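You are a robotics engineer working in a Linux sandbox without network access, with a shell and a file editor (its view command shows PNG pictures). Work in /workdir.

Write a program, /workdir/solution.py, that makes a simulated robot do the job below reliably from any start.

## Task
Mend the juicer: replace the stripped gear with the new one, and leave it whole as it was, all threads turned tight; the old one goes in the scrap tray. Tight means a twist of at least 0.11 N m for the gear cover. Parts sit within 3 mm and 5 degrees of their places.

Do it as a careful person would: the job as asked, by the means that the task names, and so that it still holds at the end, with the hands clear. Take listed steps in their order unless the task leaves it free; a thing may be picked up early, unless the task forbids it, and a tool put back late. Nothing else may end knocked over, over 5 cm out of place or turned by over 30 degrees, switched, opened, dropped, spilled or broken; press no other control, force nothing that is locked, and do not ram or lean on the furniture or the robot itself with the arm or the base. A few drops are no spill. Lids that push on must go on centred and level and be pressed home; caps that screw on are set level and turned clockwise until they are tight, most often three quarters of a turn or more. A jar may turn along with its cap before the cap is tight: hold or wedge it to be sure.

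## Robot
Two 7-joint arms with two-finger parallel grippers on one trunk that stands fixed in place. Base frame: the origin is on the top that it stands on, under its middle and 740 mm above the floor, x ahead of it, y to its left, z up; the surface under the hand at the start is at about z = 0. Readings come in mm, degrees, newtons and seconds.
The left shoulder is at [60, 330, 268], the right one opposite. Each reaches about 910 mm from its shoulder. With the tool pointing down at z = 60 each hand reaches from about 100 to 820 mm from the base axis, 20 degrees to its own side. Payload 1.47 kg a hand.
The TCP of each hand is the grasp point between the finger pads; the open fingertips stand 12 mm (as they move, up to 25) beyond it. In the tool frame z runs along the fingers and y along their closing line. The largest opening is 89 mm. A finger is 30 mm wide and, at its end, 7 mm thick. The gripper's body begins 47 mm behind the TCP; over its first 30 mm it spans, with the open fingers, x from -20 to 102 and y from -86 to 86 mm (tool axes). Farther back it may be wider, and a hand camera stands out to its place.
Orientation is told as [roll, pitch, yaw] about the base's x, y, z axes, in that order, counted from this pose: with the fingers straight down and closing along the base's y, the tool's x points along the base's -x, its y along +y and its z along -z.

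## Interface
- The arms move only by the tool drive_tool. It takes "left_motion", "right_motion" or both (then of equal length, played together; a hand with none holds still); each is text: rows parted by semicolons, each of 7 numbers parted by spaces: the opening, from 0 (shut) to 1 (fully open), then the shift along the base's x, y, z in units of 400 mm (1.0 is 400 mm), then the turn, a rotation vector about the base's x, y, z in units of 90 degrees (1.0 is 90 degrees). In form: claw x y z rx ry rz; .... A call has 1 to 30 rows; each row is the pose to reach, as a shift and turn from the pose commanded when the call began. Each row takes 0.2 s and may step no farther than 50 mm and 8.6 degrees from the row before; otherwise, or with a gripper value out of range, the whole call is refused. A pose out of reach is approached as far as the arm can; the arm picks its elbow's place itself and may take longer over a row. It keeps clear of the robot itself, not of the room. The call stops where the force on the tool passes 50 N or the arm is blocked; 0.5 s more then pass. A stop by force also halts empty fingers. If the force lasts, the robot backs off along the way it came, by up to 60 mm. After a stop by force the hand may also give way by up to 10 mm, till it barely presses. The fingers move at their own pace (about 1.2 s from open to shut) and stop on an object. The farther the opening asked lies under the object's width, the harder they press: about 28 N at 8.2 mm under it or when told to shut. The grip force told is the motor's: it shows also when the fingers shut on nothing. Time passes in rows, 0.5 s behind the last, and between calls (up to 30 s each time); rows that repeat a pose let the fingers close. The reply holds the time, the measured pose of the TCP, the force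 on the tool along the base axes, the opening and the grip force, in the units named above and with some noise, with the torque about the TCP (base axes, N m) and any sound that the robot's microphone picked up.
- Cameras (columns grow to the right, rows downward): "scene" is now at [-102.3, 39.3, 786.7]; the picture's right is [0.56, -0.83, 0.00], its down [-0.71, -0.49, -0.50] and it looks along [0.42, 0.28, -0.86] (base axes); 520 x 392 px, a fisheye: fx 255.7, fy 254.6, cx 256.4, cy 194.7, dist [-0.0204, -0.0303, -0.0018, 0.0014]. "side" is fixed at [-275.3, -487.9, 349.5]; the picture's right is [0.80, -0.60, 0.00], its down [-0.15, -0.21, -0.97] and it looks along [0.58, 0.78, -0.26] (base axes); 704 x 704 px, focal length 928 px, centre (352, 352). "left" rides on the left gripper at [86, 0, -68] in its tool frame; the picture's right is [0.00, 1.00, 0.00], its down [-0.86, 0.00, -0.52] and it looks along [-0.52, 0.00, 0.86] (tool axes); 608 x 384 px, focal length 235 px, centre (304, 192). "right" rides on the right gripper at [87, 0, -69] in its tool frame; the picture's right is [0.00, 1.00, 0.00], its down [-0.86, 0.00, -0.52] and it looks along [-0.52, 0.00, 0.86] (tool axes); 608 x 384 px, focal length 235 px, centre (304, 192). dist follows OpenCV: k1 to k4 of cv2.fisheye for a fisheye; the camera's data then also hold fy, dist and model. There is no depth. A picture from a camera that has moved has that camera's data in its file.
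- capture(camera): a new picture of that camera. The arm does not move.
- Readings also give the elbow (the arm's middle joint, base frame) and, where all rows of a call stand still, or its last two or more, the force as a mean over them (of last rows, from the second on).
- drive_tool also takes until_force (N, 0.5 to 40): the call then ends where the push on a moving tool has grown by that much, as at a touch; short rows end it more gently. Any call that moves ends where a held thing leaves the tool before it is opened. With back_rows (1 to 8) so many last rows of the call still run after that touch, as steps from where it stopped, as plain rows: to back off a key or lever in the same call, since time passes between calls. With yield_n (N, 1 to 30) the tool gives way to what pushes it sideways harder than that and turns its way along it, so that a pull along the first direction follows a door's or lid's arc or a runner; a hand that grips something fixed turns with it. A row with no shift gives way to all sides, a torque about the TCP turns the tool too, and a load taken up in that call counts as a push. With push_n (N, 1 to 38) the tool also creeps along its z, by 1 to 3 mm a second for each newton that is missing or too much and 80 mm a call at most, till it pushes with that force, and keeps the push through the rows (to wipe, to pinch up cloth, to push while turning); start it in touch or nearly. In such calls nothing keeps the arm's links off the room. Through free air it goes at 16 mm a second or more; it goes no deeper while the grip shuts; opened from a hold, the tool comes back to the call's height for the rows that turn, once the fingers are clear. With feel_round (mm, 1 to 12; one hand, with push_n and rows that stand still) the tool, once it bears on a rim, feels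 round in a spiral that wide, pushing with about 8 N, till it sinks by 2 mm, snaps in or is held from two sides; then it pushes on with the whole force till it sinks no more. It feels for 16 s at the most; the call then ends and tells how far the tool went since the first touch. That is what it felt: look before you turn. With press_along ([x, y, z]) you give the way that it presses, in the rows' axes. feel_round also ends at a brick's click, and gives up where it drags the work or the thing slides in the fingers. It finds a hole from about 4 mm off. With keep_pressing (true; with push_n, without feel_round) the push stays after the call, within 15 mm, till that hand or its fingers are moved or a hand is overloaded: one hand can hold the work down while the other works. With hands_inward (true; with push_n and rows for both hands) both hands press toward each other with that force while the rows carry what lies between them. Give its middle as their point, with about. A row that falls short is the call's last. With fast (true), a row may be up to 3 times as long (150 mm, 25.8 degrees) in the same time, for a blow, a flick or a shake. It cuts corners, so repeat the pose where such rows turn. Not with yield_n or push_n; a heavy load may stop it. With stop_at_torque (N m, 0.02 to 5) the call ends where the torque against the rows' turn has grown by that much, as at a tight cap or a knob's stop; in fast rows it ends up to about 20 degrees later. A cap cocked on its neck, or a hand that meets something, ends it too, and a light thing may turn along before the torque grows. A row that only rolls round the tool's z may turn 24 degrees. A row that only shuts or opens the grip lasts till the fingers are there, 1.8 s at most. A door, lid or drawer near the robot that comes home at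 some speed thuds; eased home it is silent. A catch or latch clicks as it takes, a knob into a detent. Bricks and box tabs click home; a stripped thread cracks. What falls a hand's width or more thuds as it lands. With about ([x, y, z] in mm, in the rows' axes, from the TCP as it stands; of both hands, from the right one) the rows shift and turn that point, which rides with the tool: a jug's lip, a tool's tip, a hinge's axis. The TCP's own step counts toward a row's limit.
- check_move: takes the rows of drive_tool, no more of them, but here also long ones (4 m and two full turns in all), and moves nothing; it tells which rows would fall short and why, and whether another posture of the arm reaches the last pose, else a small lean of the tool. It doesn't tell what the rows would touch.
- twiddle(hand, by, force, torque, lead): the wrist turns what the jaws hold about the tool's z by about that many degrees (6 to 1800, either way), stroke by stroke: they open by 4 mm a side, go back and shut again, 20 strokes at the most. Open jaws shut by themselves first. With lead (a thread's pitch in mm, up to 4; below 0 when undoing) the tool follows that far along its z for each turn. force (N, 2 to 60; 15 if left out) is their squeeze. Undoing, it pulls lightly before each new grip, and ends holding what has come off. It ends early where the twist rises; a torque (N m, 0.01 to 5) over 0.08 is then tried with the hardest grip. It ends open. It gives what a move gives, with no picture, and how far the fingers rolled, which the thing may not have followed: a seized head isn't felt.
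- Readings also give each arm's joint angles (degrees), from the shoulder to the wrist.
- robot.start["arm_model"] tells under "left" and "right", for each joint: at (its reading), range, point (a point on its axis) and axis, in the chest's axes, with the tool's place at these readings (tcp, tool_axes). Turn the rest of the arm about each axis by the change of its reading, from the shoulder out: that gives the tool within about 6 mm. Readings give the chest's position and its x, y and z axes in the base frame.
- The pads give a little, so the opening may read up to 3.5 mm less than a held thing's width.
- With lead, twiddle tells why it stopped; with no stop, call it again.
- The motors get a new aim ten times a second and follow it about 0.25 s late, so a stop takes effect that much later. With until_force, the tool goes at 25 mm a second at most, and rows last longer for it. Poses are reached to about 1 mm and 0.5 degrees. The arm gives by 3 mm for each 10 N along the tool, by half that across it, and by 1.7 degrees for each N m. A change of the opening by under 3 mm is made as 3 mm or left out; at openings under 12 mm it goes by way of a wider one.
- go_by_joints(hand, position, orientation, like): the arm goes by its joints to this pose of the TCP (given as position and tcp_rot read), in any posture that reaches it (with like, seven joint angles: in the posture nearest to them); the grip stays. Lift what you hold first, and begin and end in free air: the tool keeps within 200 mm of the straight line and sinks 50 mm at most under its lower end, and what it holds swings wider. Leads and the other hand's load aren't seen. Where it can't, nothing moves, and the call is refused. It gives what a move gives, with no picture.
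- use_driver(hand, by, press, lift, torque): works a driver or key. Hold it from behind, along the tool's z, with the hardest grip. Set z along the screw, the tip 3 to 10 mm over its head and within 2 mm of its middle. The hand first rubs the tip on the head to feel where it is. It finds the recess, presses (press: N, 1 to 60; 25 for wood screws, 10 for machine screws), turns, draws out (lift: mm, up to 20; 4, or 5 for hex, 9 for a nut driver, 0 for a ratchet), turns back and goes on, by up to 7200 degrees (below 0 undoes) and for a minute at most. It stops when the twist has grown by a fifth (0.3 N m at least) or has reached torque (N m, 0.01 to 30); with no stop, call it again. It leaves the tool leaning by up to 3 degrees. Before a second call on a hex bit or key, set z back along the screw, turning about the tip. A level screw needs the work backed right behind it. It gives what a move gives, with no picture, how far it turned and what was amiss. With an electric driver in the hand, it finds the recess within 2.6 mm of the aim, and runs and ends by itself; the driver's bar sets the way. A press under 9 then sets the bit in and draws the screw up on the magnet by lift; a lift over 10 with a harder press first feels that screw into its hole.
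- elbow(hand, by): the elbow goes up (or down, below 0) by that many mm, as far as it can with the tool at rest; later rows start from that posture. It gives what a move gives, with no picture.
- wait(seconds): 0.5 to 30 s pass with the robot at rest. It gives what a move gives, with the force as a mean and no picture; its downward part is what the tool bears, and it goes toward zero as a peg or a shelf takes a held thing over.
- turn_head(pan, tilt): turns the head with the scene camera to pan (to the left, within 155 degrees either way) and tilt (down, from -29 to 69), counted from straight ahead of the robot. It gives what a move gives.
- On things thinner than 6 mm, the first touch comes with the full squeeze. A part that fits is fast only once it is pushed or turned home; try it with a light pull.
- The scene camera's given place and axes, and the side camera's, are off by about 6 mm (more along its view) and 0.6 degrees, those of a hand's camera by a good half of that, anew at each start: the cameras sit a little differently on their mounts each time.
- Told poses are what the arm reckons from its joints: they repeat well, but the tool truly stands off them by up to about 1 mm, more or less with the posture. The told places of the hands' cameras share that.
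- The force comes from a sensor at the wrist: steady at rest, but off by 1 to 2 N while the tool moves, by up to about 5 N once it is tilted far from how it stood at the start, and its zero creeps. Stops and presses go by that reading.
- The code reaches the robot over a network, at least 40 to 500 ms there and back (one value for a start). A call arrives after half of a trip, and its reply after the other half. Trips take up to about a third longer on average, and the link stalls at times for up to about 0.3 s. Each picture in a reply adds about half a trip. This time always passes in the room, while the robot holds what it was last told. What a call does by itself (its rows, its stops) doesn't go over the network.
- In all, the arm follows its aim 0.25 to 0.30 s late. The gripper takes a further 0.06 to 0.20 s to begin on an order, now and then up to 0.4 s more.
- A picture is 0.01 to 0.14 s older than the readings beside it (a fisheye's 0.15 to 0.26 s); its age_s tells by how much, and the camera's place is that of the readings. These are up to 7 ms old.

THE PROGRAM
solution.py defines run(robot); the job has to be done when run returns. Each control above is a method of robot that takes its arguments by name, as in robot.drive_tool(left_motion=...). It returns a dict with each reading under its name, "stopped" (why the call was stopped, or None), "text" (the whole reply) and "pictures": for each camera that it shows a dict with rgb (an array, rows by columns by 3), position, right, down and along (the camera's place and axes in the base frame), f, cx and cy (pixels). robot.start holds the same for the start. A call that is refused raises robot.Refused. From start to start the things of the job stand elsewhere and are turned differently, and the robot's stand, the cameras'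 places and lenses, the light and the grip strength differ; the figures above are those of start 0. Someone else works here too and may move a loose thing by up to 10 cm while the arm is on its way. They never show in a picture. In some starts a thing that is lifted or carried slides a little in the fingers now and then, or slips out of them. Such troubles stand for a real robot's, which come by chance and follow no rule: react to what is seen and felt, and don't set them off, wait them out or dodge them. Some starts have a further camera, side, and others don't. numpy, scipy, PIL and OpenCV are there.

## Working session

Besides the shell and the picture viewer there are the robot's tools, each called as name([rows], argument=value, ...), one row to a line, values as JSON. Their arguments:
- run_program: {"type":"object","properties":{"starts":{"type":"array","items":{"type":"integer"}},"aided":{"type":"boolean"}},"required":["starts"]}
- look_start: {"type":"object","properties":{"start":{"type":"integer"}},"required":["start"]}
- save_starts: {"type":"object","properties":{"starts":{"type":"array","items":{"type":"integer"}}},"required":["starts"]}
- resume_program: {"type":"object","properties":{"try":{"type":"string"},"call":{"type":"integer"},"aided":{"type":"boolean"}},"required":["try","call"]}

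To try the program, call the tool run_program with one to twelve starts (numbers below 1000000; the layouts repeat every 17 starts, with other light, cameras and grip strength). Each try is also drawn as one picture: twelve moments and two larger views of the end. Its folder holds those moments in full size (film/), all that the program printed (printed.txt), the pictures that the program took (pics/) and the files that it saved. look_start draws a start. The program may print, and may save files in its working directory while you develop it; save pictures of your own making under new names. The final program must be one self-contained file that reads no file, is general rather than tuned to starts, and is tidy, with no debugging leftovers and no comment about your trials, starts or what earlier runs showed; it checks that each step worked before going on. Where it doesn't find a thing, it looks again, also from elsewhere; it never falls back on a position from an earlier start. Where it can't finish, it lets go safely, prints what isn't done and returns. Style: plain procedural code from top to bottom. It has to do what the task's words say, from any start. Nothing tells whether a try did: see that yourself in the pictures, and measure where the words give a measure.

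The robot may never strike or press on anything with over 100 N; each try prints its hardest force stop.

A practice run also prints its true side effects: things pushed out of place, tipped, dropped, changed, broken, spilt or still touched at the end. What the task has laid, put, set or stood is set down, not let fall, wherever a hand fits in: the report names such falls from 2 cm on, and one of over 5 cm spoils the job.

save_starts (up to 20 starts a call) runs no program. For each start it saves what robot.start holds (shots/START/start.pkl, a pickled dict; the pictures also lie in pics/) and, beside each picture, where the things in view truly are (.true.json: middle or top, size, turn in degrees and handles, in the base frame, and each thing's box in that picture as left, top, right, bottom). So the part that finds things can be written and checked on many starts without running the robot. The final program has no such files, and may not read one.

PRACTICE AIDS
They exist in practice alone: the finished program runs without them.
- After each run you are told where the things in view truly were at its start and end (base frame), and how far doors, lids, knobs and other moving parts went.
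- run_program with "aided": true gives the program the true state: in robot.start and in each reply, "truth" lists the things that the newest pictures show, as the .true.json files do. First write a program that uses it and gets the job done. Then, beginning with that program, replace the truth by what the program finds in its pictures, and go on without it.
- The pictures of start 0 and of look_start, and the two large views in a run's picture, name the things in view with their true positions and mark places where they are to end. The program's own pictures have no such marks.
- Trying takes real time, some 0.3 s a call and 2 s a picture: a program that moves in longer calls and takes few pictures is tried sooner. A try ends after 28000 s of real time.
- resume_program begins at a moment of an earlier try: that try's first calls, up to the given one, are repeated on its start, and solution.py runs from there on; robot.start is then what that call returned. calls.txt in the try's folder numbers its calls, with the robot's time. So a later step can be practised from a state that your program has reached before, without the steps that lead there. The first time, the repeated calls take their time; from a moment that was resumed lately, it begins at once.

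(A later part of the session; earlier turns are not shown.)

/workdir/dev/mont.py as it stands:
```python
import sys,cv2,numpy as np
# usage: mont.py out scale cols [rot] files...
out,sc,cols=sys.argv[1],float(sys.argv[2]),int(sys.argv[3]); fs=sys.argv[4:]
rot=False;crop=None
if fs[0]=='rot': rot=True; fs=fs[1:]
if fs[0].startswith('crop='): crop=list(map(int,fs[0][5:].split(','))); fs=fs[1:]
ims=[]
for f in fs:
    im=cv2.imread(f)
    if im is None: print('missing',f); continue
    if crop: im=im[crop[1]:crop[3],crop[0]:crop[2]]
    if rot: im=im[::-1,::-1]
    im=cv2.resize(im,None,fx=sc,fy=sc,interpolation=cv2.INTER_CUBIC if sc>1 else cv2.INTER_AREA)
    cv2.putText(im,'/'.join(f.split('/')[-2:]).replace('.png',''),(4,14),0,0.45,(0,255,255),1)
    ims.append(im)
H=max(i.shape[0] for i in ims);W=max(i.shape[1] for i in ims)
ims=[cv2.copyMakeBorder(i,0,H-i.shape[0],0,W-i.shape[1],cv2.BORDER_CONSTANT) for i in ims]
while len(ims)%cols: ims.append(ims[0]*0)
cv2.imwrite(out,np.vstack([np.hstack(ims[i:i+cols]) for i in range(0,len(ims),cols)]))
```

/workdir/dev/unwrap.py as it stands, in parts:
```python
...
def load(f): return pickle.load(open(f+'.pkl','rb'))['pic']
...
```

View /workdir/pics/a.png

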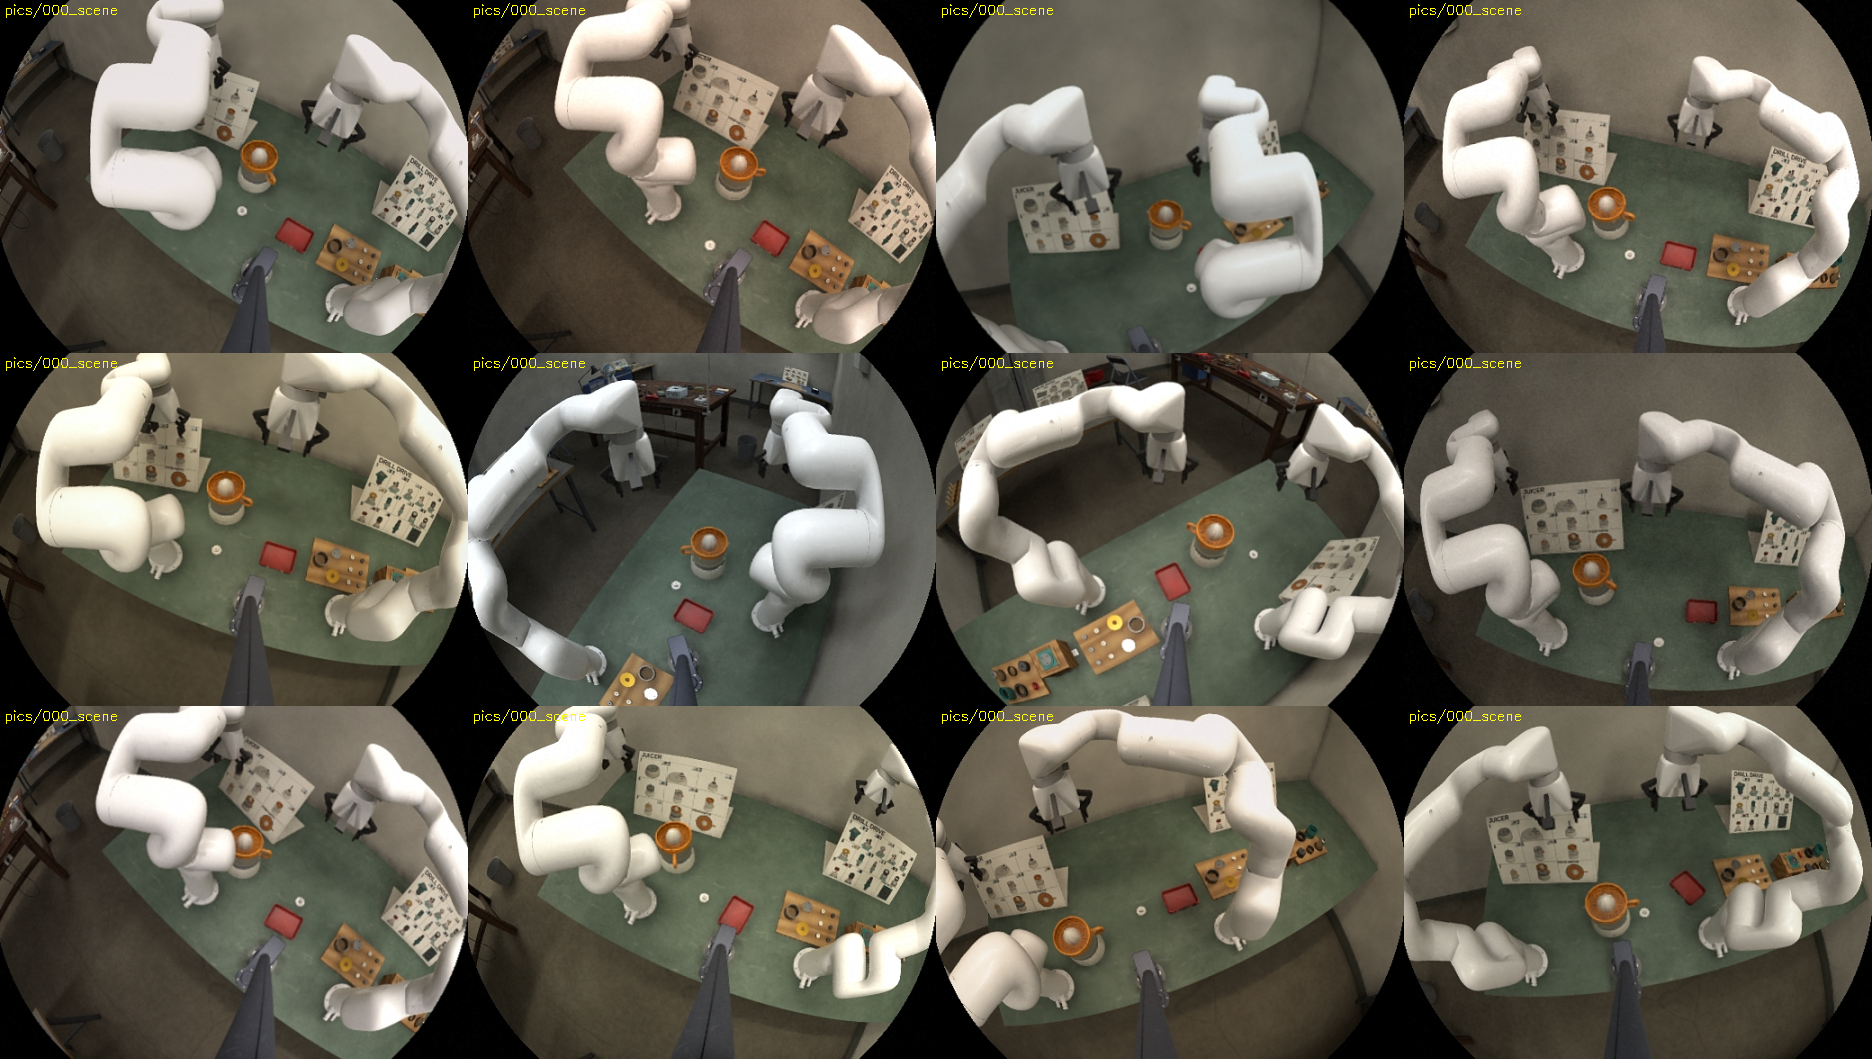

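View /workdir/pics/b.png

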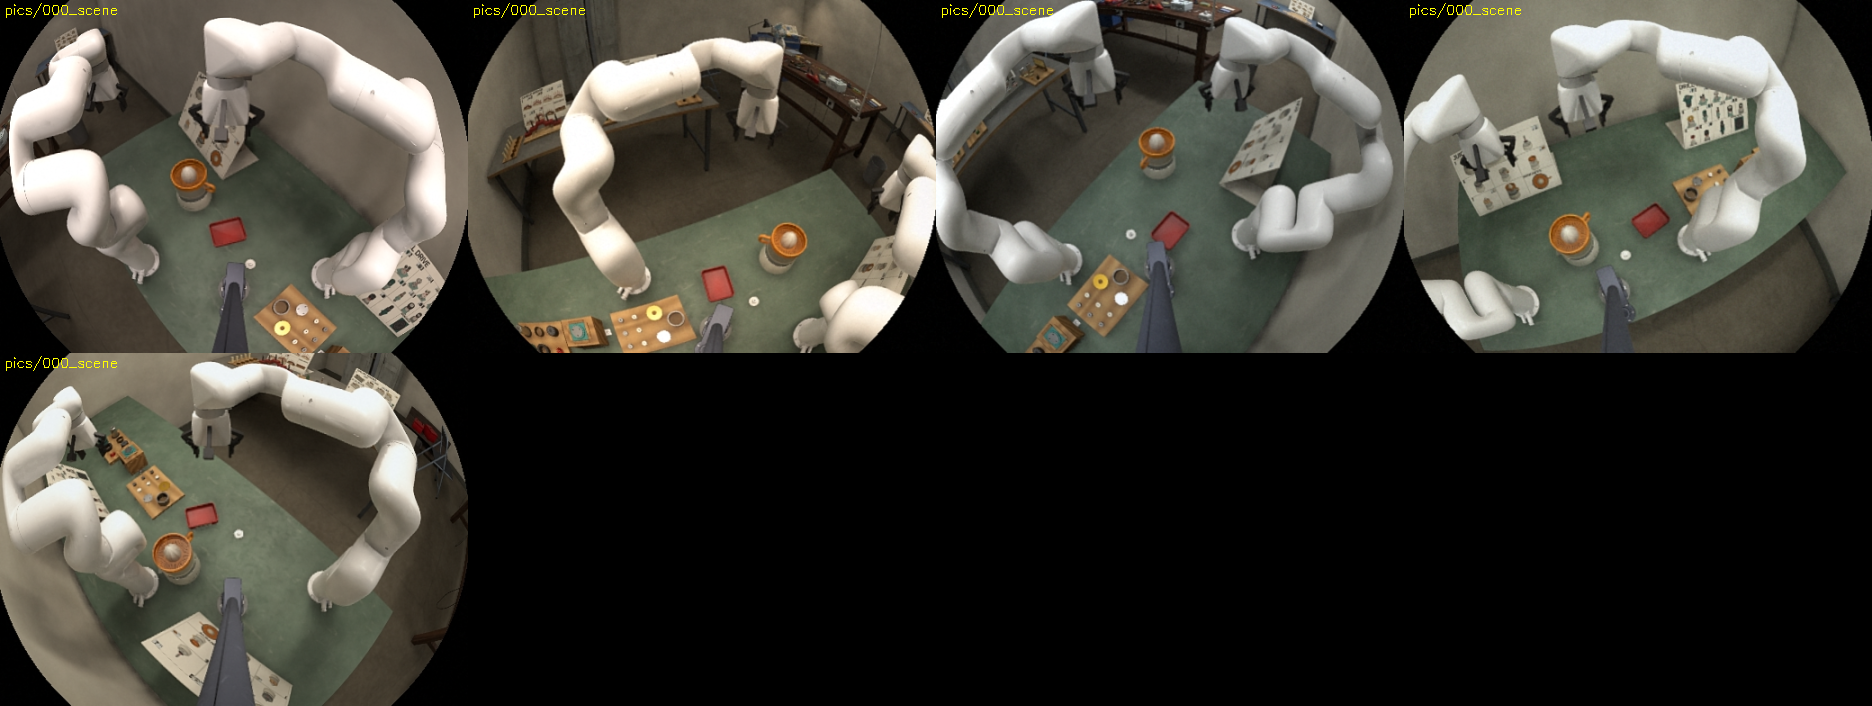

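```bash
cd /workdir; ls runs/00[2-9]*/*.png runs/01*/*.png | tr '\n' ' '; python dev/mont.py pics/a.png 0.78 4 runs/002_start0/j0.png runs/002_start0/j1.png runs/002_start0/g0.png runs/002_start0/g1.png runs/003_start0/a{0,1,2,3,4,5,6,7}.png runs/004_start0/b{2,4,7,9}.png
```

```text
runs/002_start0/film.png runs/002_start0/g0.png runs/002_start0/g1.png runs/002_start0/j0.png runs/002_start0/j1.png runs/002_start0/leaf0.png runs/002_start0/leaf1.png runs/002_start0/leaf2.png runs/002_start0/leaf3.png runs/002_start0/leaf4.png runs/002_start0/leaf5.png runs/002_start0/leaf6.png runs/002_start0/s1.png runs/002_start0/s2.png runs/003_start0/a0.png runs/003_start0/a1.png runs/003_start0/a2.png runs/003_start0/a3.png runs/003_start0/a4.png runs/003_start0/a5.png runs/003_start0/a6.png runs/003_start0/a7.png runs/003_start0/a8.png runs/003_start0/film.png runs/004_start0/b0.png runs/004_start0/b1.png runs/004_start0/b10.png runs/004_start0/b2.png runs/004_start0/b3.png runs/004_start0/b4.png runs/004_start0/b5.png runs/004_start0/b6.png runs/004_start0/b7.png runs/004_start0/b8.png runs/004_start0/b9.png runs/004_start0/film.png runs/005_start0/c0.png runs/005_start0/c1.png runs/005_start0/c2.png runs/005_start0/c3.png runs/005_start0/film.png runs/006_start0/d0.png runs/006_start0/d1.png runs/006_start0/d2.png runs/006_start0/d3.png runs/006_start0/film.png runs/007_start0/e0.png runs/007_start0/e1.png runs/007_start0/e10.png runs/007_start0/e11.png runs/007_start0/e12.png runs/007_start0/e13.png runs/007_start0/e2.png runs/007_start0/e3.png runs/007_start0/e4.png runs/007_start0/e5.png runs/007_start0/e6.png runs/007_start0/e7.png runs/007_start0/e8.png runs/007_start0/e9.png runs/007_start0/film.png runs/008_start0/f0.png runs/008_start0/f1.png runs/008_start0/f2.png runs/008_start0/f3.png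 runs/008_start0/f4.png runs/008_start0/f5.png runs/008_start0/f6.png runs/008_start0/f7.png runs/008_start0/film.png runs/009_start0/film.png runs/009_start0/g0.png runs/009_start0/g1.png runs/009_start0/g2.png runs/010_start0/film.png runs/011_start0/film.png runs/011_start0/h0.png runs/012_start0/film.png runs/012_start0/i0.png runs/012_start0/i1.png runs/012_start0/i2.png runs/012_start0/i3.png runs/013_start0/film.png runs/013_start0/k0.png 
```

View /workdir/pics/a.png

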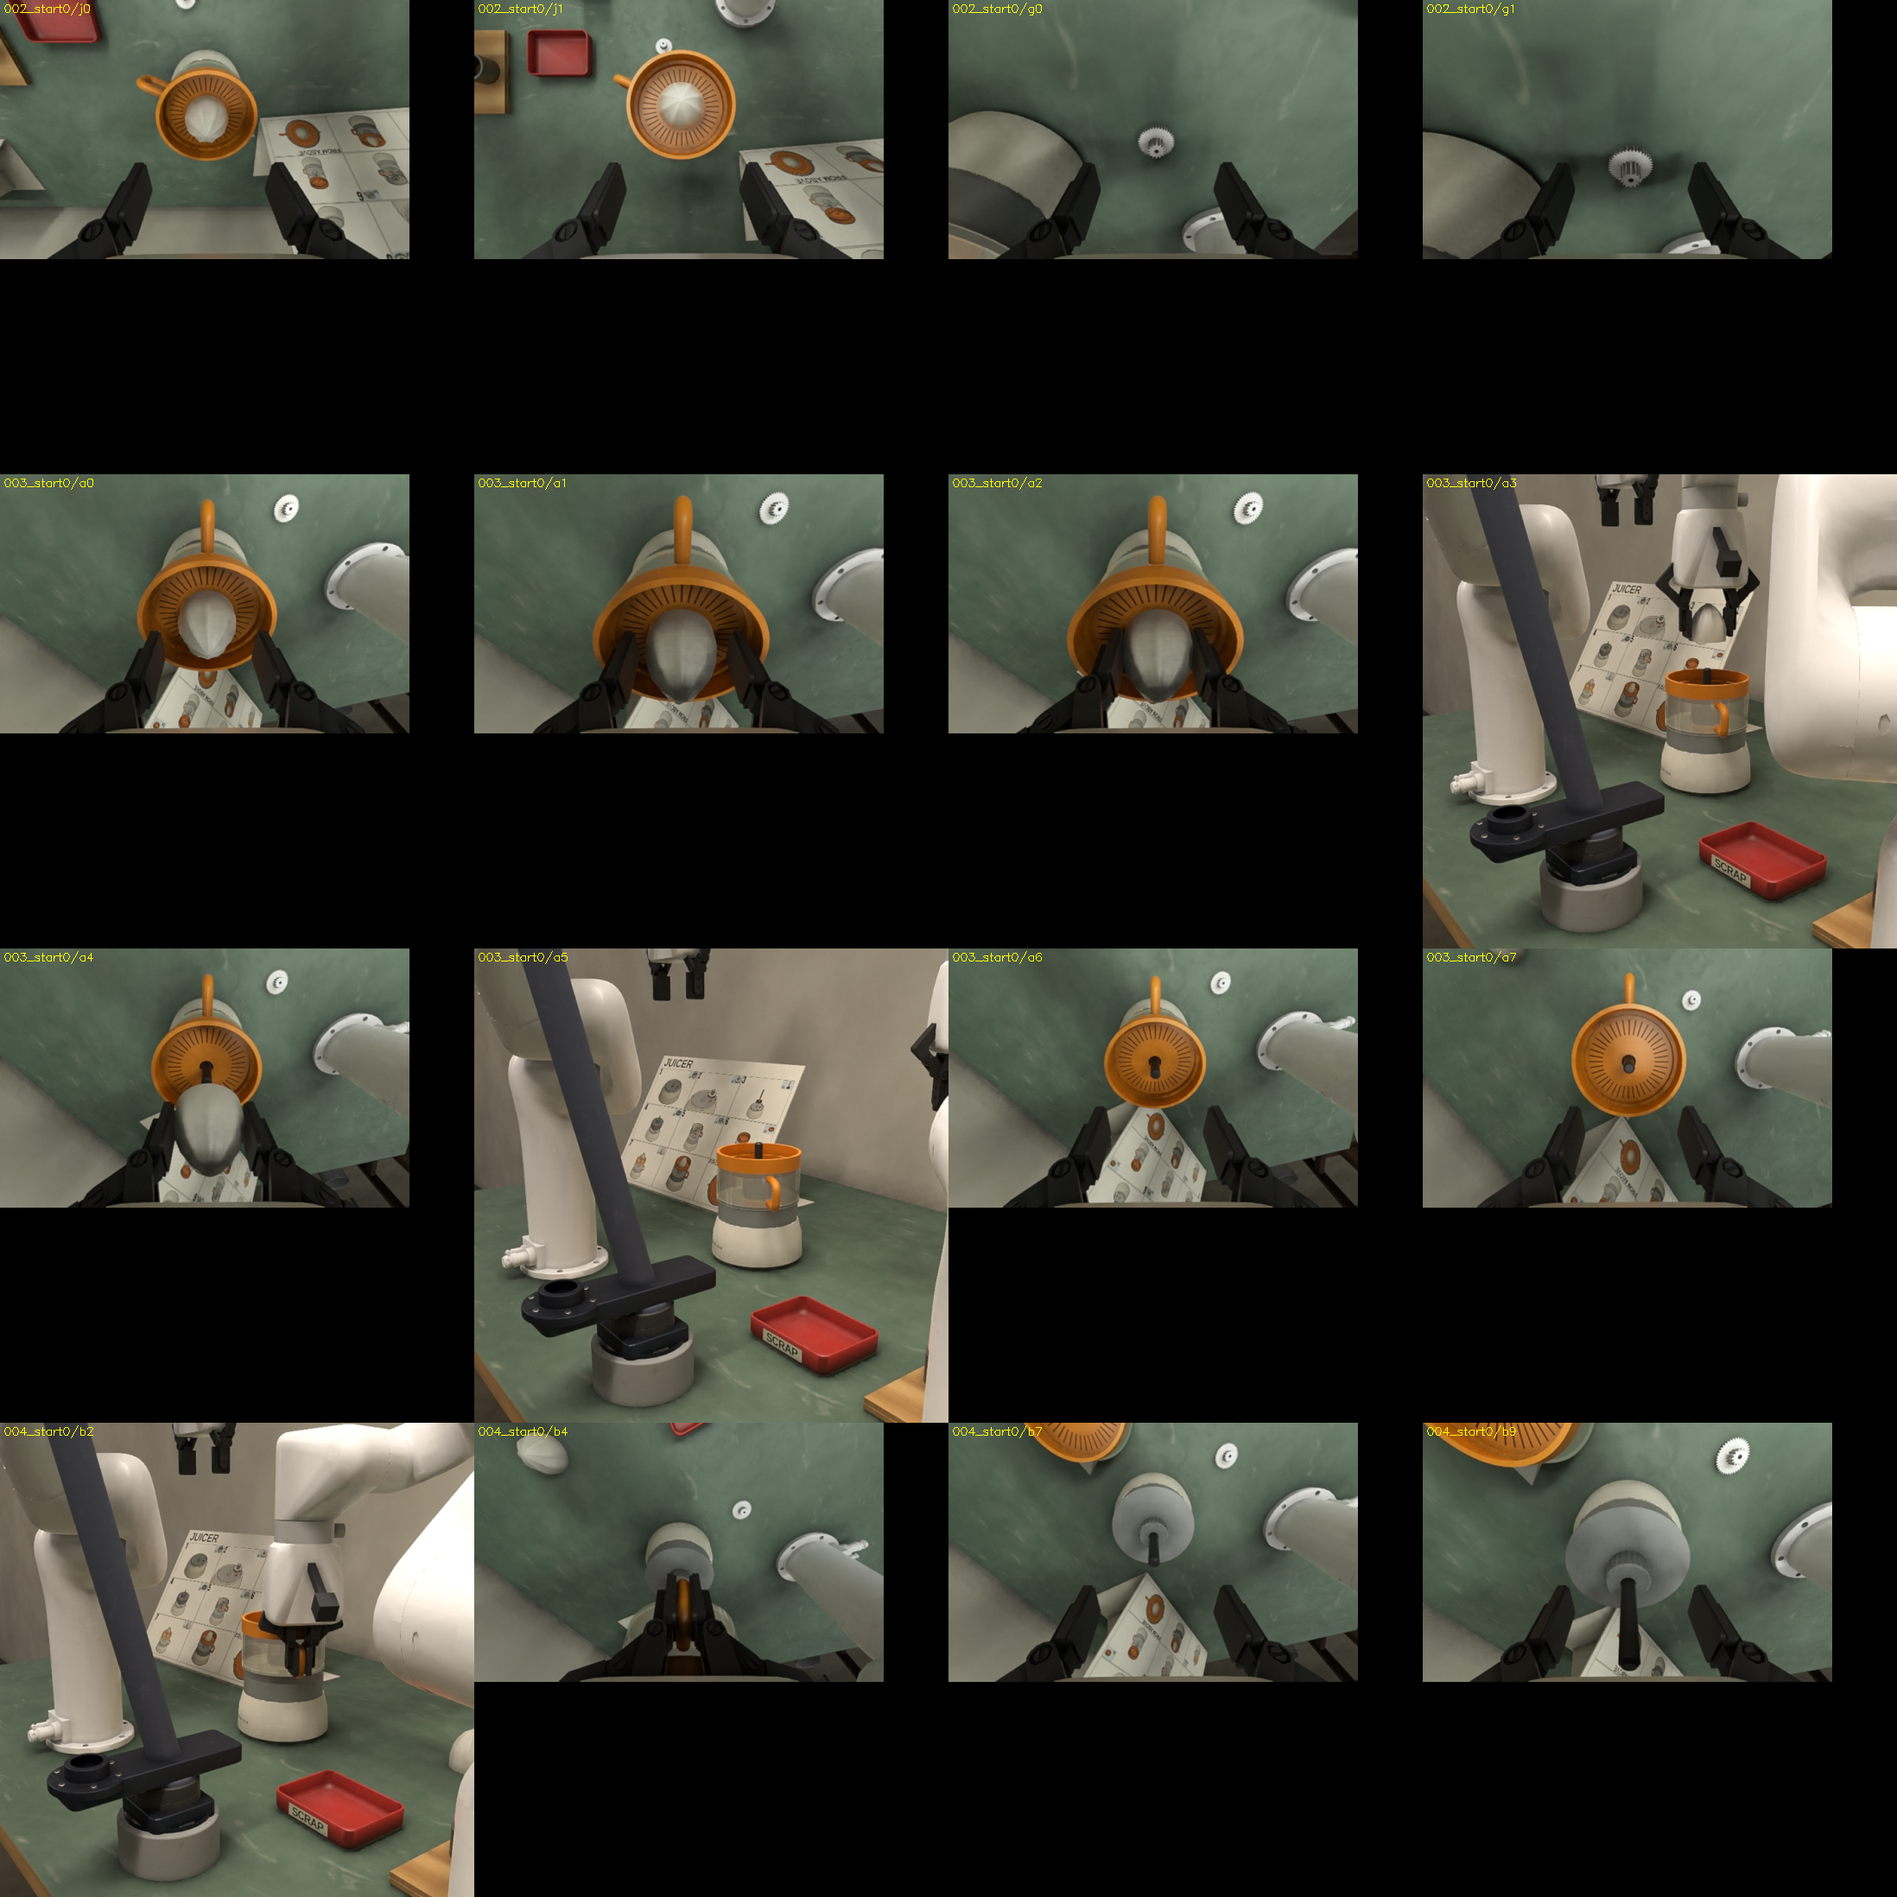

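```bash
cd /workdir; python dev/mont.py pics/a.png 0.78 4 runs/007_start0/e{0,1,2,3,4,5,6,7,8,9,11,12}.png runs/008_start0/f{0,1,2,3,4,5,6,7}.png
```

```text
(no output)
```

View /workdir/pics/a.png

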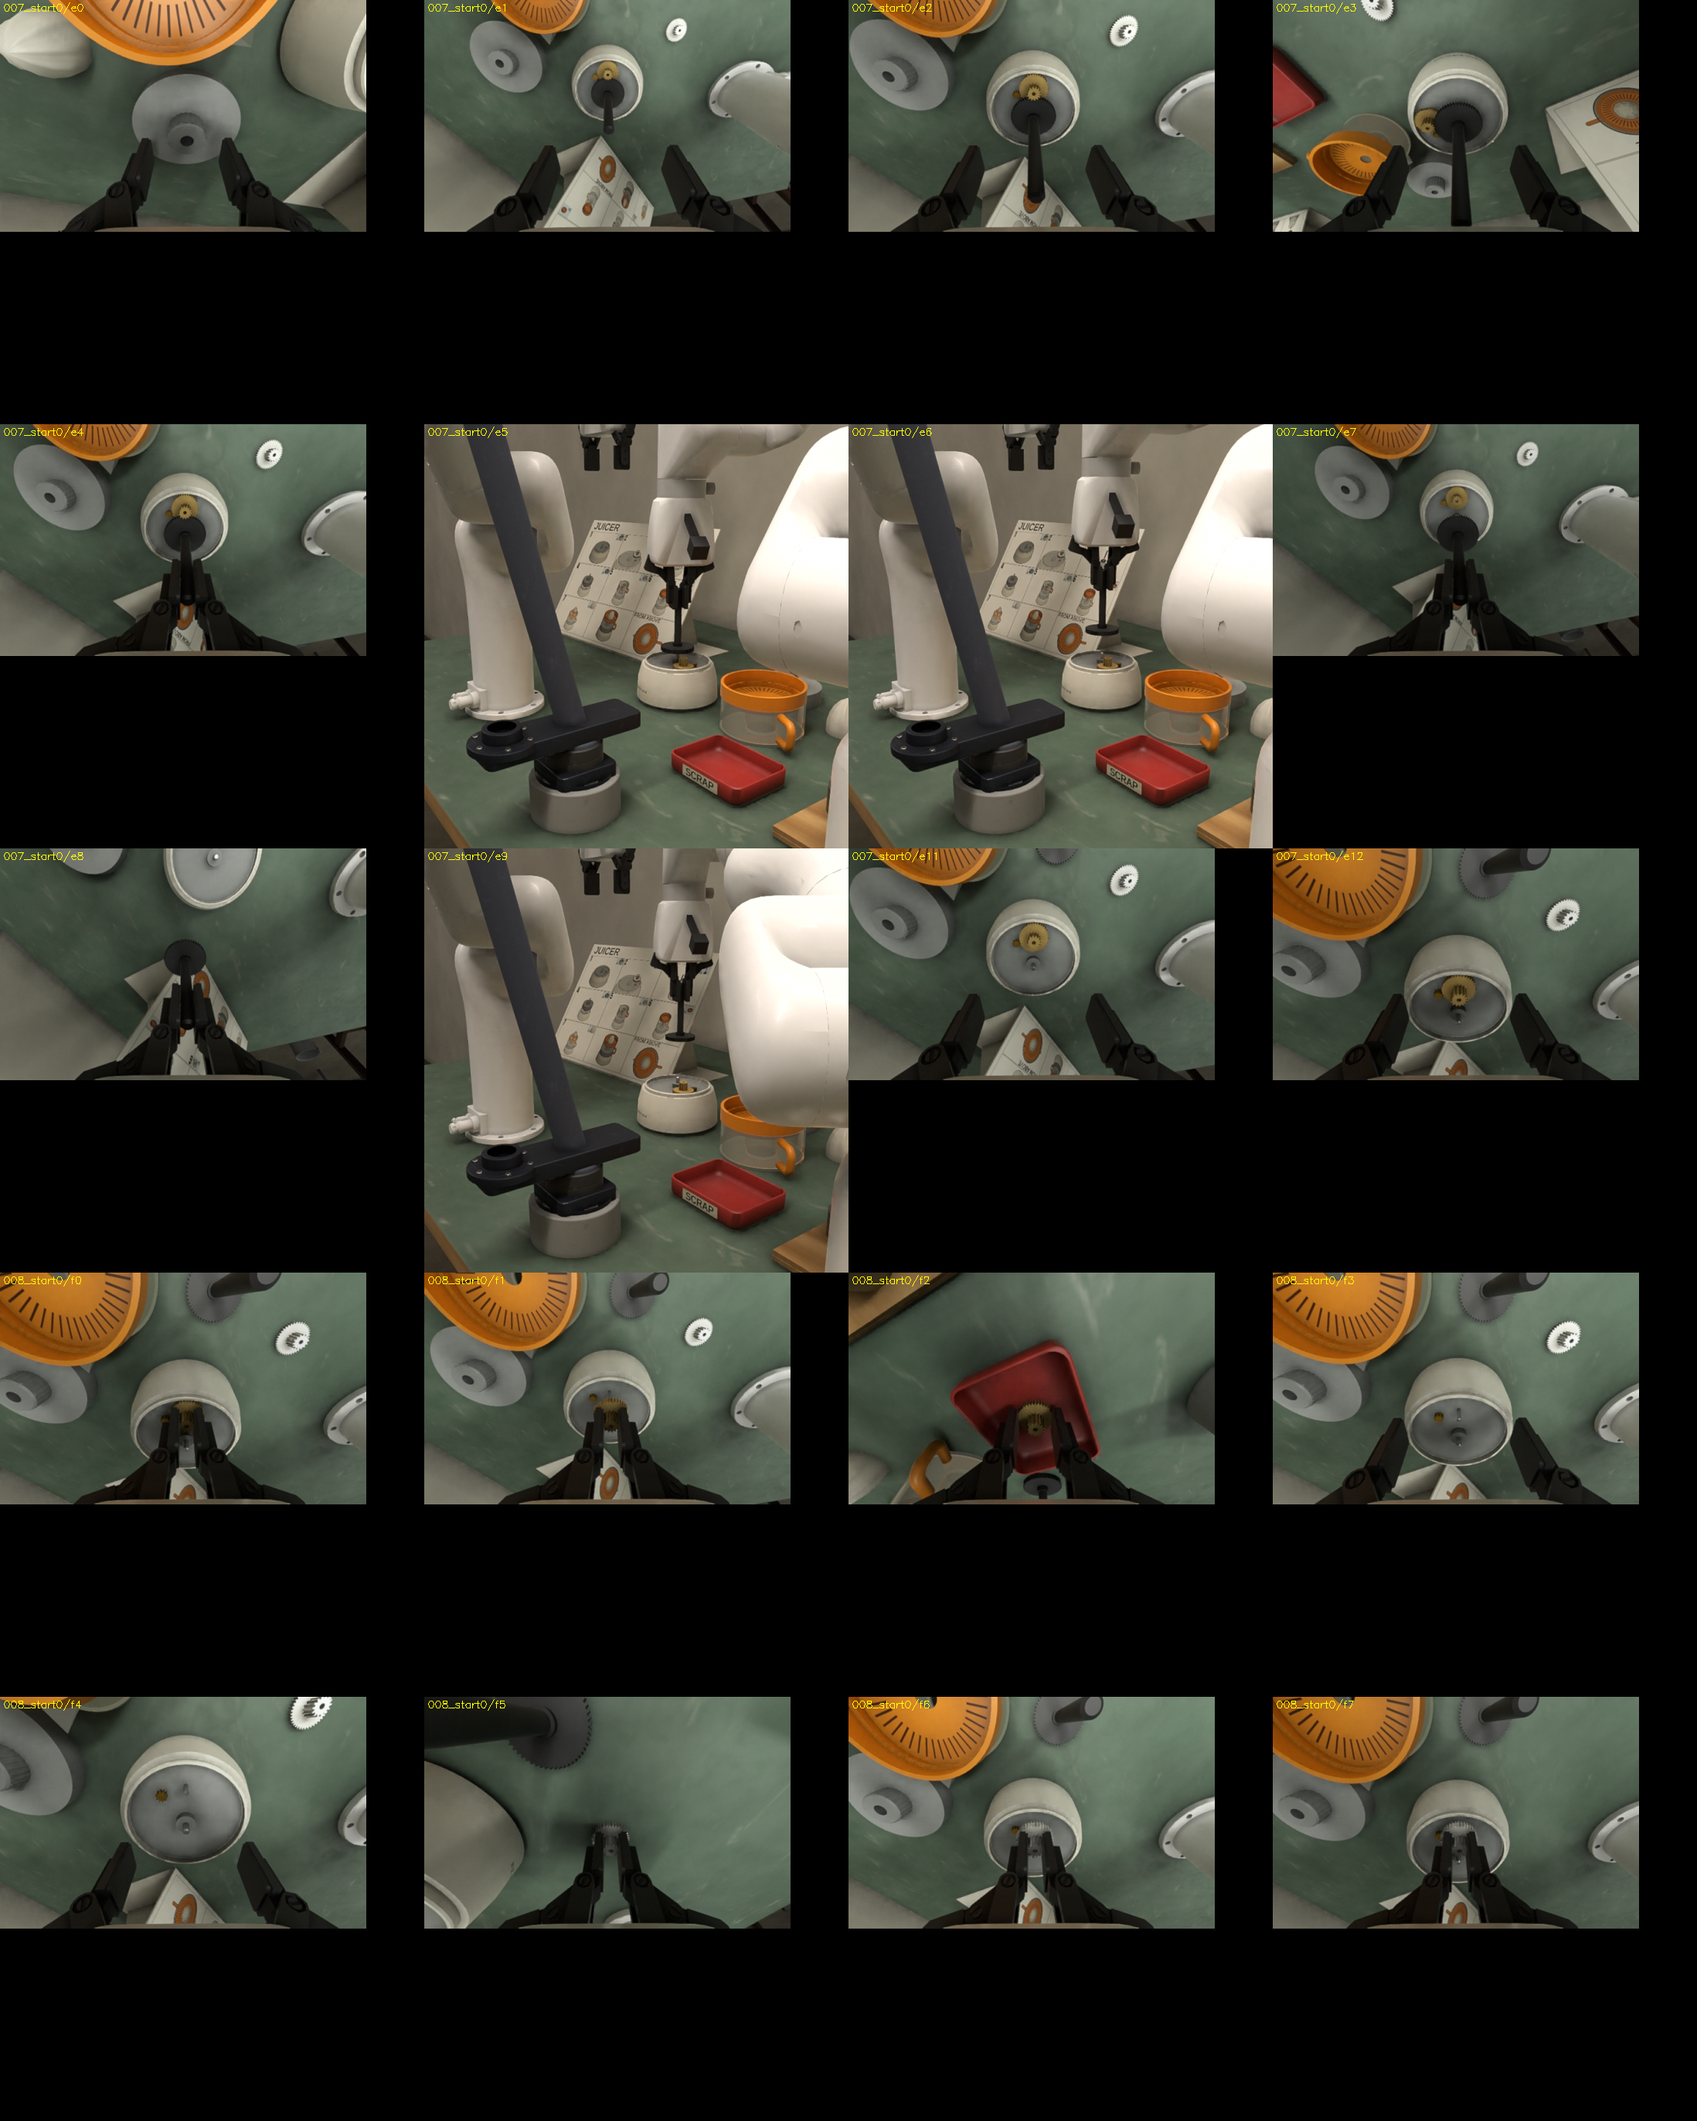

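```bash
cd /workdir; mkdir -p src; cat > dev/col.py <<'E'
import pickle,json,numpy as np,cv2,glob
def lens(p,P):
    A=np.array([p['right'],p['down'],p['along']],float); q=(np.array(P,float)-p['position'])@A.T
    x,y=q[...,0]/q[...,2],q[...,1]/q[...,2]
    if 'dist' in p:
        r=np.hypot(x,y)+1e-9;t=np.arctan(r);k=p['dist'];s=t*(1+k[0]*t**2+k[1]*t**4+k[2]*t**6+k[3]*t**8)/r;x,y=x*s,y*s
    return np.stack([p['cx']+p['f']*x,p['cy']+p.get('fy',p['f'])*y],-1)-.5
def ch(c): c=np.array(c,float)+4; return np.round([np.log(c[1]/c[0]),np.log(c[1]/c[2]),np.log(c.mean())],2)
for s in range(17):
    st=pickle.load(open(f'shots/{s}/start.pkl','rb')); p=st['pictures']['scene']
    T={t['name']:t for t in json.load(open(f'shots/{s}/pics/000_scene.true.json'))['things']}
    def samp(P):
        u=np.round(lens(p,P)).astype(int).reshape(-1,2); return np.median(p['rgb'][u[:,1].clip(0,391),u[:,0].clip(0,519)],0)
    a=np.linspace(0,6.28,40)
    ring=lambda c,r,z:np.c_[c[0]+r*np.cos(a),c[1]+r*np.sin(a),z+0*a]
    g=T['new gear']['centre'];j=T['juicer base']['centre'];t=T.get('scrap tray',{'centre':g})['centre']
    tab=ch(samp(ring(g,45,0)))
    print(s,'tab',tab,'gear',np.round(ch(samp(ring(g,7,6)))-tab,2),'orange',np.round(ch(samp(ring(j,48,155)))-tab,2),'cone',np.round(ch(samp(ring(j,10,175)))-tab,2),'tray',np.round(ch(samp(ring(t,25,4)))-tab,2), st['left_position'],st['right_position'],st['head pan, tilt'])
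print(st.keys()); print(st['arm_model']['left'])
E
python dev/col.py
```

```text
0 tab [0.13 0.18 4.47] gear [-0.11 -0.07  0.31] orange [-0.63  0.75 -0.07] cone [-0.21 -0.06  0.62] tray [-1.04 -0.07 -0.03] [308.7, 398.4, 388.3] [319.4, 28.6, 367.6] [34.3, 59.8]
1 tab [0.01 0.22 4.65] gear [-0.09 -0.12  0.78] orange [-0.63  0.82 -0.2 ] cone [-0.14 -0.07  0.66] tray [-0.85 -0.08 -0.05] [376.8, 507.0, 358.5] [316.5, 47.9, 394.8] [38.5, 61.3]
2 tab [0.11 0.16 4.37] gear [-0.14 -0.1   0.7 ] orange [-0.68  1.16 -0.26] cone [-0.15 -0.07  0.67] tray [-0.13 -0.12  0.73] [319.2, -27.6, 412.0] [351.3, -389.0, 370.7] [-25.4, 41.4]
3 tab [0.06 0.18 4.62] gear [-0.11 -0.11  0.68] orange [-0.61  0.82 -0.11] cone [-0.16 -0.06  0.62] tray [-0.85 -0.08 -0.03] [394.9, 521.2, 326.9] [462.6, 10.5, 303.5] [17.7, 51.9]
4 tab [0.06 0.26 4.54] gear [-0.12 -0.11  0.79] orange [-0.65  0.92 -0.19] cone [-0.15 -0.08  0.71] tray [-0.83 -0.08  0.03] [361.8, 392.8, 318.2] [318.5, 33.1, 397.9] [19.3, 65.1]
5 tab [0.16 0.11 4.57] gear [-0.15 -0.1   0.77] orange [-0.64  0.66 -0.15] cone [-0.17 -0.04  0.55] tray [ 0.01  0.01 -0.05] [391.5, -12.0, 409.3] [405.6, -439.0, 355.2] [-18.1, 51.2]
6 tab [0.09 0.16 4.55] gear [-0.12 -0.07  0.57] orange [-0.6   0.62 -0.03] cone [-0.17 -0.02  0.69] tray [-0.76 -0.08  0.18] [375.8, 110.4, 304.8] [382.1, -260.8, 345.5] [11.2, 58.7]
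7 tab [0.09 0.17 4.35] gear [-0.14 -0.1   0.72] orange [-0.65  0.84 -0.12] cone [-0.16 -0.05  0.65] tray [-0.86 -0.03 -0.24] [371.8, 511.3, 395.4] [390.3, 33.1, 351.4] [8.9, 48.6]
8 tab [0.09 0.18 4.54] gear [-0.15 -0.12  0.65] orange [-0.64  0.77 -0.11] cone [-0.16 -0.07  0.75] tray [-0.74 -0.1   0.2 ] [364.8, 468.1, 317.8] [388.0, 52.4, 318.6] [41.2, 65.8]
9 tab [0.09 0.22 4.66] gear [-0.12 -0.1   0.58] orange [-0.63  0.76 -0.12] cone [-0.19 -0.05  0.55] tray [0.   0.01 0.  ] [339.6, 484.7, 374.4] [549.5, -330.3, 357.1] [21.8, 65.1]
10 tab [0.06 0.24 4.43] gear [-0.13 -0.11  0.72] orange [-0.59  0.64  0.03] cone [-0.16 -0.07  0.74] tray [-0.03  0.01 -0.05] [343.1, 440.5, 369.2] [384.3, 74.6, 384.6] [-21.2, 60.0]
11 tab [0.09 0.2  4.41] gear [-0.13 -0.08  0.64] orange [-0.59  0.51  0.  ] cone [-0.15 -0.07  0.77] tray [-0.93 -0.07 -0.2 ] [372.4, 118.5, 327.4] [342.8, -189.3, 359.6] [-9.6, 61.7]
12 tab [0.02 0.15 4.56] gear [-0.1  -0.08  0.73] orange [-0.61  0.84 -0.2 ] cone [-0.12 -0.03  0.56] tray [-1.01 -0.04 -0.09] [427.8, 433.5, 387.2] [316.7, 48.5, 392.4] [5.0, 54.9]
13 tab [0.04 0.25 4.7 ] gear [-0.07 -0.07  0.22] orange [-0.58  0.56 -0.1 ] cone [-0.17 -0.06  0.57] tray [-0.02 -0.01  0.03] [456.8, 74.1, 401.1] [383.0, -380.3, 343.6] [21.6, 47.2]
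14 tab [0.12 0.11 4.61] gear [-0.12 -0.08  0.63] orange [-0.62  0.7  -0.14] cone [-0.15 -0.03  0.48] tray [ 0.    0.   -0.03] [380.8, 90.4, 394.2] [384.0, -258.6, 325.1] [-8.7, 59.8]
15 tab [0.13 0.18 4.59] gear [-0.13 -0.12  0.82] orange [-0.63  0.59 -0.05] cone [-0.16 -0.06  0.71] tray [-0.96 -0.06 -0.15] [350.0, 176.6, 363.6] [381.8, -87.4, 363.6] [-23.6, 55.7]
16 tab [0.07 0.19 4.74] gear [-0.09 -0.13  0.69] orange [-0.52  0.39 -0.12] cone [-0.15 -0.05  0.4 ] tray [-0.75 -0.07  0.03] [405.4, 490.1, 334.7] [386.3, 64.5, 317.7] [1.4, 63.2]
dict_keys(['stopped', 'text', 'clock', 'left_position', 'left_tcp_rot', 'left_force', 'left_moment', 'left_width', 'left_finger_force', 'left_joint angles', 'left_elbow', 'right_position', 'right_tcp_rot', 'right_force', 'right_moment', 'right_width', 'right_finger_force', 'right_joint angles', 'right_elbow', 'chest position', 'chest axes', 'head pan, tilt', 'pictures', 'arm_model'])
{'at': [-51.06, -20.5, 21.43, 118.28, 7.62, 81.23, 148.25], 'range': [[-175.0, 175.0], [-116.0, 118.0], [-175.0, 175.0], [-3.0, 181.0], [-175.0, 175.0], [-95.0, 178.0], [-175.0, 175.0]], 'point': [[60.0, 330.0, 0.0], [60.0, 330.0, 0.0], [-4.5, 250.2, 274.5], [39.2, 273.7, 291.6], [341.5, 451.1, 313.8], [341.5, 451.1, 313.8], [405.7, 491.0, 216.5]], 'axis': [[0.0, 0.0, -1.0], [-0.7778, 0.6286, 0.0], [0.2201, 0.2724, -0.9367], [-0.5088, 0.8513, 0.128], [-0.8372, -0.524, 0.1566], [-0.5309, 0.8474, -0.0031], [0.0019, 0.0049, 1.0]], 'slides': [False, False, False, False, False, False, False], 'tcp': [405.4, 490.2, 66.7], 'tool_axes': [[-1.0, -0.0055, 0.0019], [-0.0055, 1.0, -0.0049], [-0.0019, -0.0049, -1.0]]}
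```

```bash
cd /workdir; cat > dev/col2.py <<'E'
import pickle,numpy as np,cv2
def tint(rgb):
    L=np.log(cv2.GaussianBlur(rgb.astype(np.float32),(0,0),1.0)+4)
    return np.dstack([L[...,1]-L[...,0],L[...,1]-L[...,2],L.mean(2)])
ims=[]
pics=[pickle.load(open(f'shots/{s}/start.pkl','rb'))['pictures'][c] for s,c in [(2,'scene'),(5,'scene'),(16,'scene'),(12,'scene'),(2,'left'),(5,'right'),(16,'left'),(12,'right')]]
pics+=[pickle.load(open('runs/'+f+'.pkl','rb'))['pic'] for f in ['007_start0/e0','007_start0/e11','008_start0/f5','007_start0/e3']]
for p in pics:
    t=tint(p['rgb']); g=(t[...,0]+t[...,1])/2
    v=cv2.applyColorMap(np.clip((g+0.05)/0.3*255,0,255).astype(np.uint8),cv2.COLORMAP_TURBO)
    v2=cv2.applyColorMap(np.clip((t[...,0]+0.15)/0.4*255,0,255).astype(np.uint8),cv2.COLORMAP_TURBO)
    ims.append(np.vstack([cv2.resize(i,(440,290),interpolation=cv2.INTER_AREA) for i in (v,v2)]))
cv2.imwrite('pics/a.png',np.vstack([np.hstack(ims[i:i+4]) for i in (0,4,8)]))
E
python dev/col2.py
```

```text
(no output)
```

View /workdir/pics/a.png

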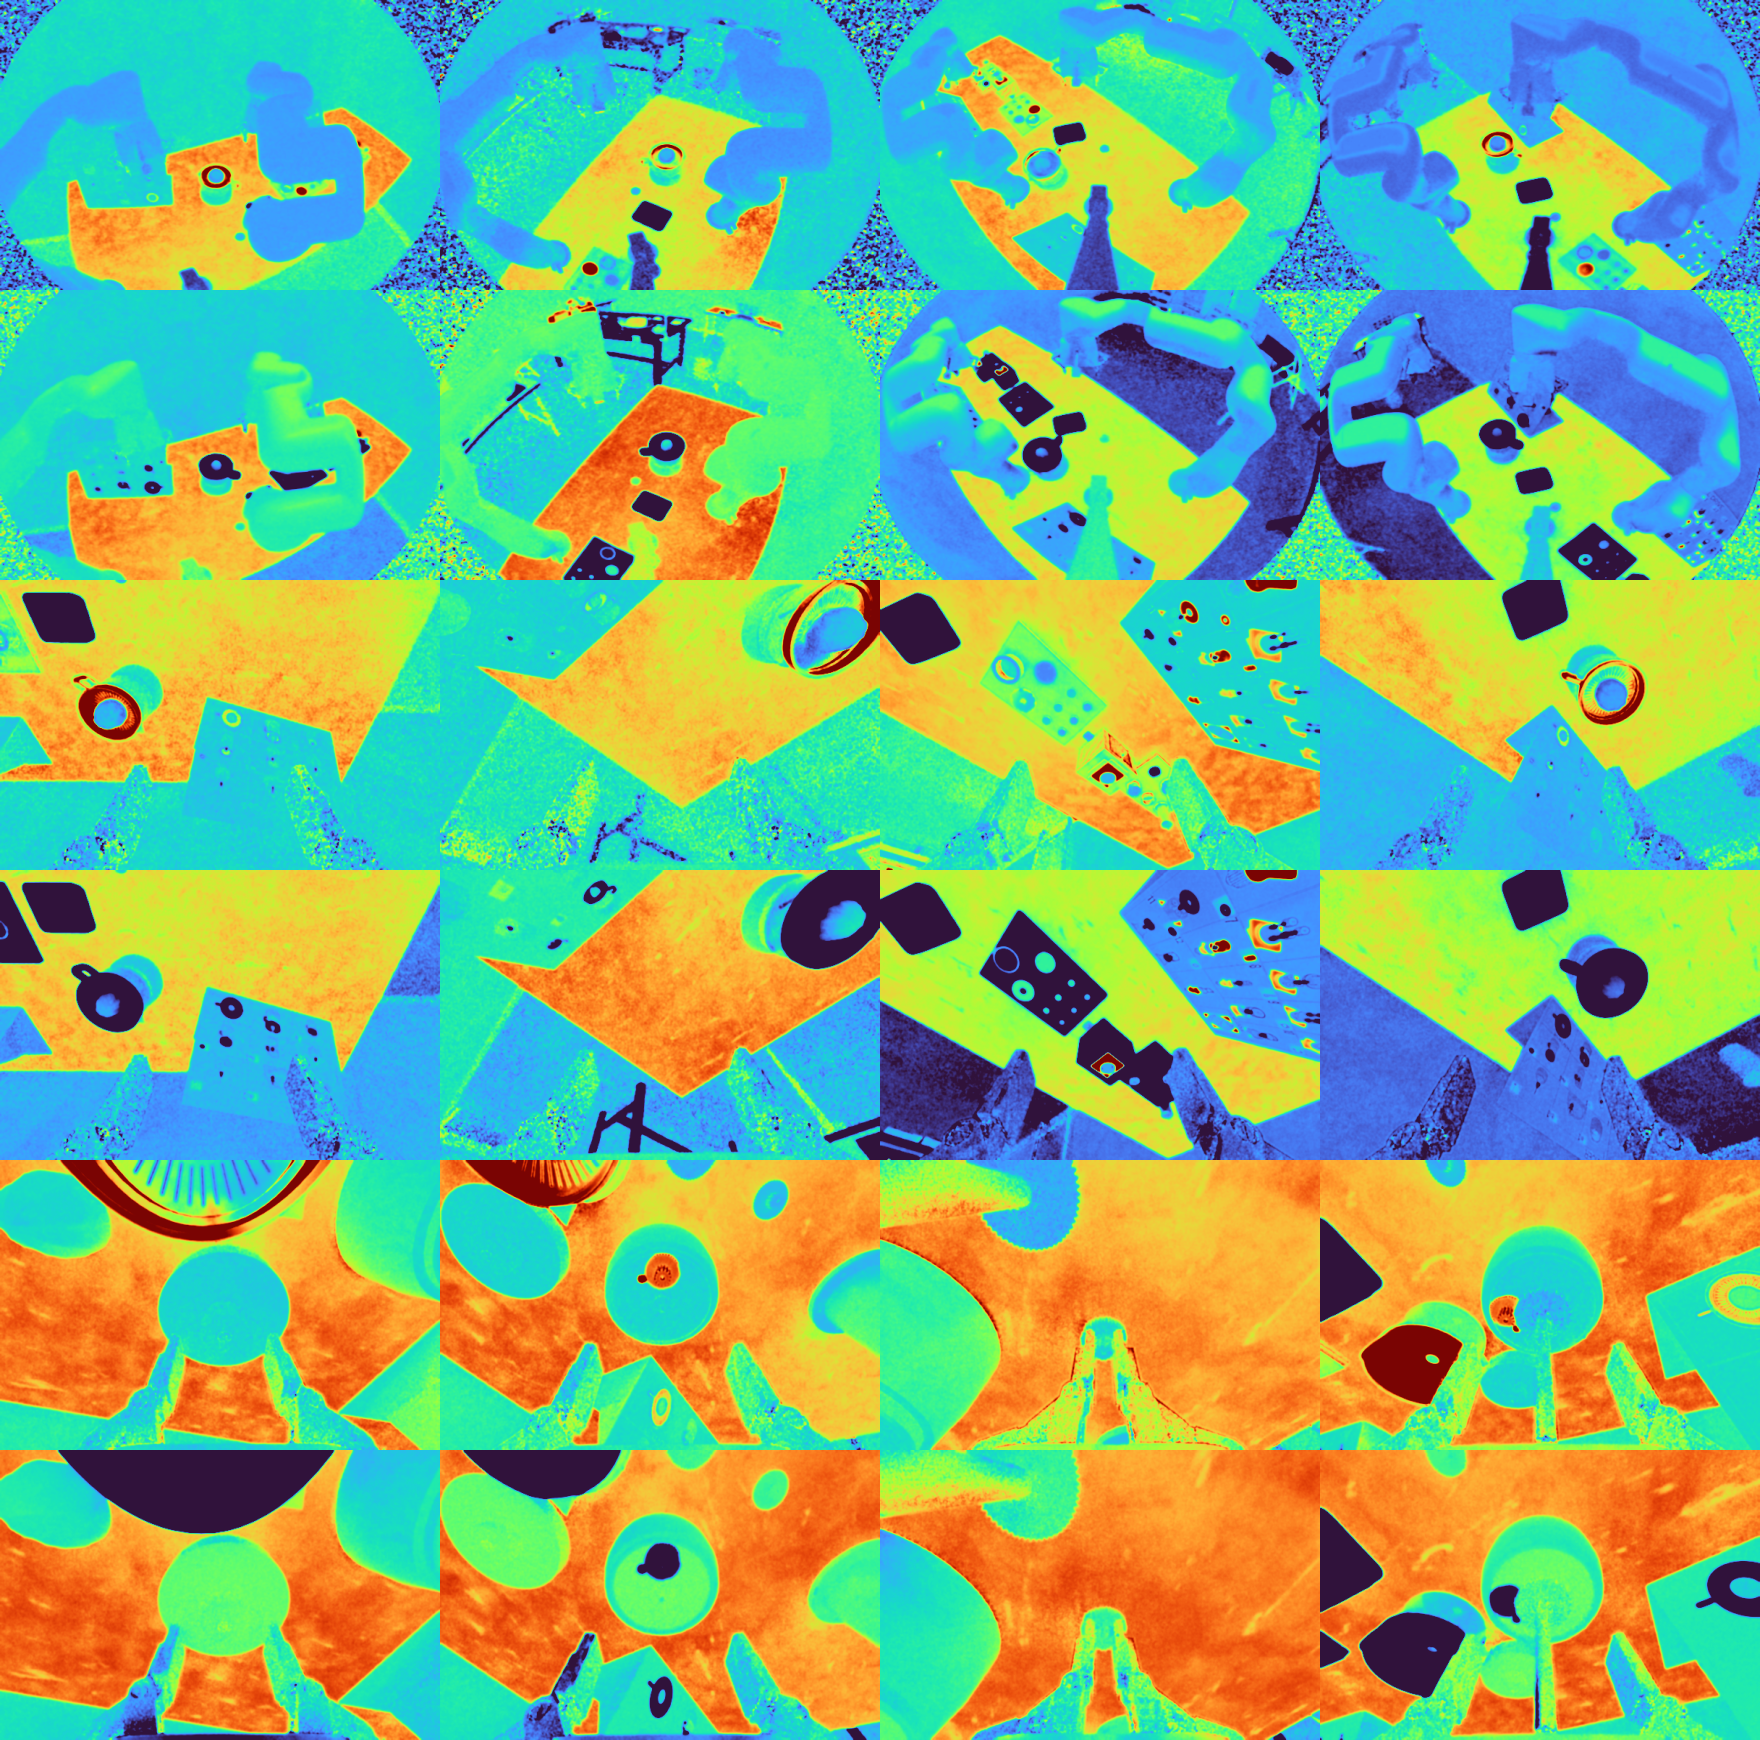

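```bash
cd /workdir; python dev/mont.py pics/a.png 2.2 4 crop=200,60,410,290 runs/003_start0/a0.png runs/002_start0/j0.png runs/003_start0/a6.png runs/004_start0/b9.png runs/007_start0/e{0,2,11,12}.png runs/008_start0/f{3,4}.png runs/002_start0/g0.png runs/007_start0/e8.png; python - <<'E'
import pickle,glob
for f in sorted(glob.glob('runs/0*/[a-k]*.pkl')):
    d=pickle.load(open(f,'rb'))
    if d['pic']['f']!=235 and abs(d['pic']['f']-235)>5: continue
    print(f[5:-4].replace('_start0',''),d['r']['right_position'],round(d['r']['right_tcp_rot'][2]),d['r']['right_width'],end=' | ')
E
```

```text
Traceback (most recent call last):
  File "<stdin>", line 5, in <module>
KeyError: 'right_position'
```

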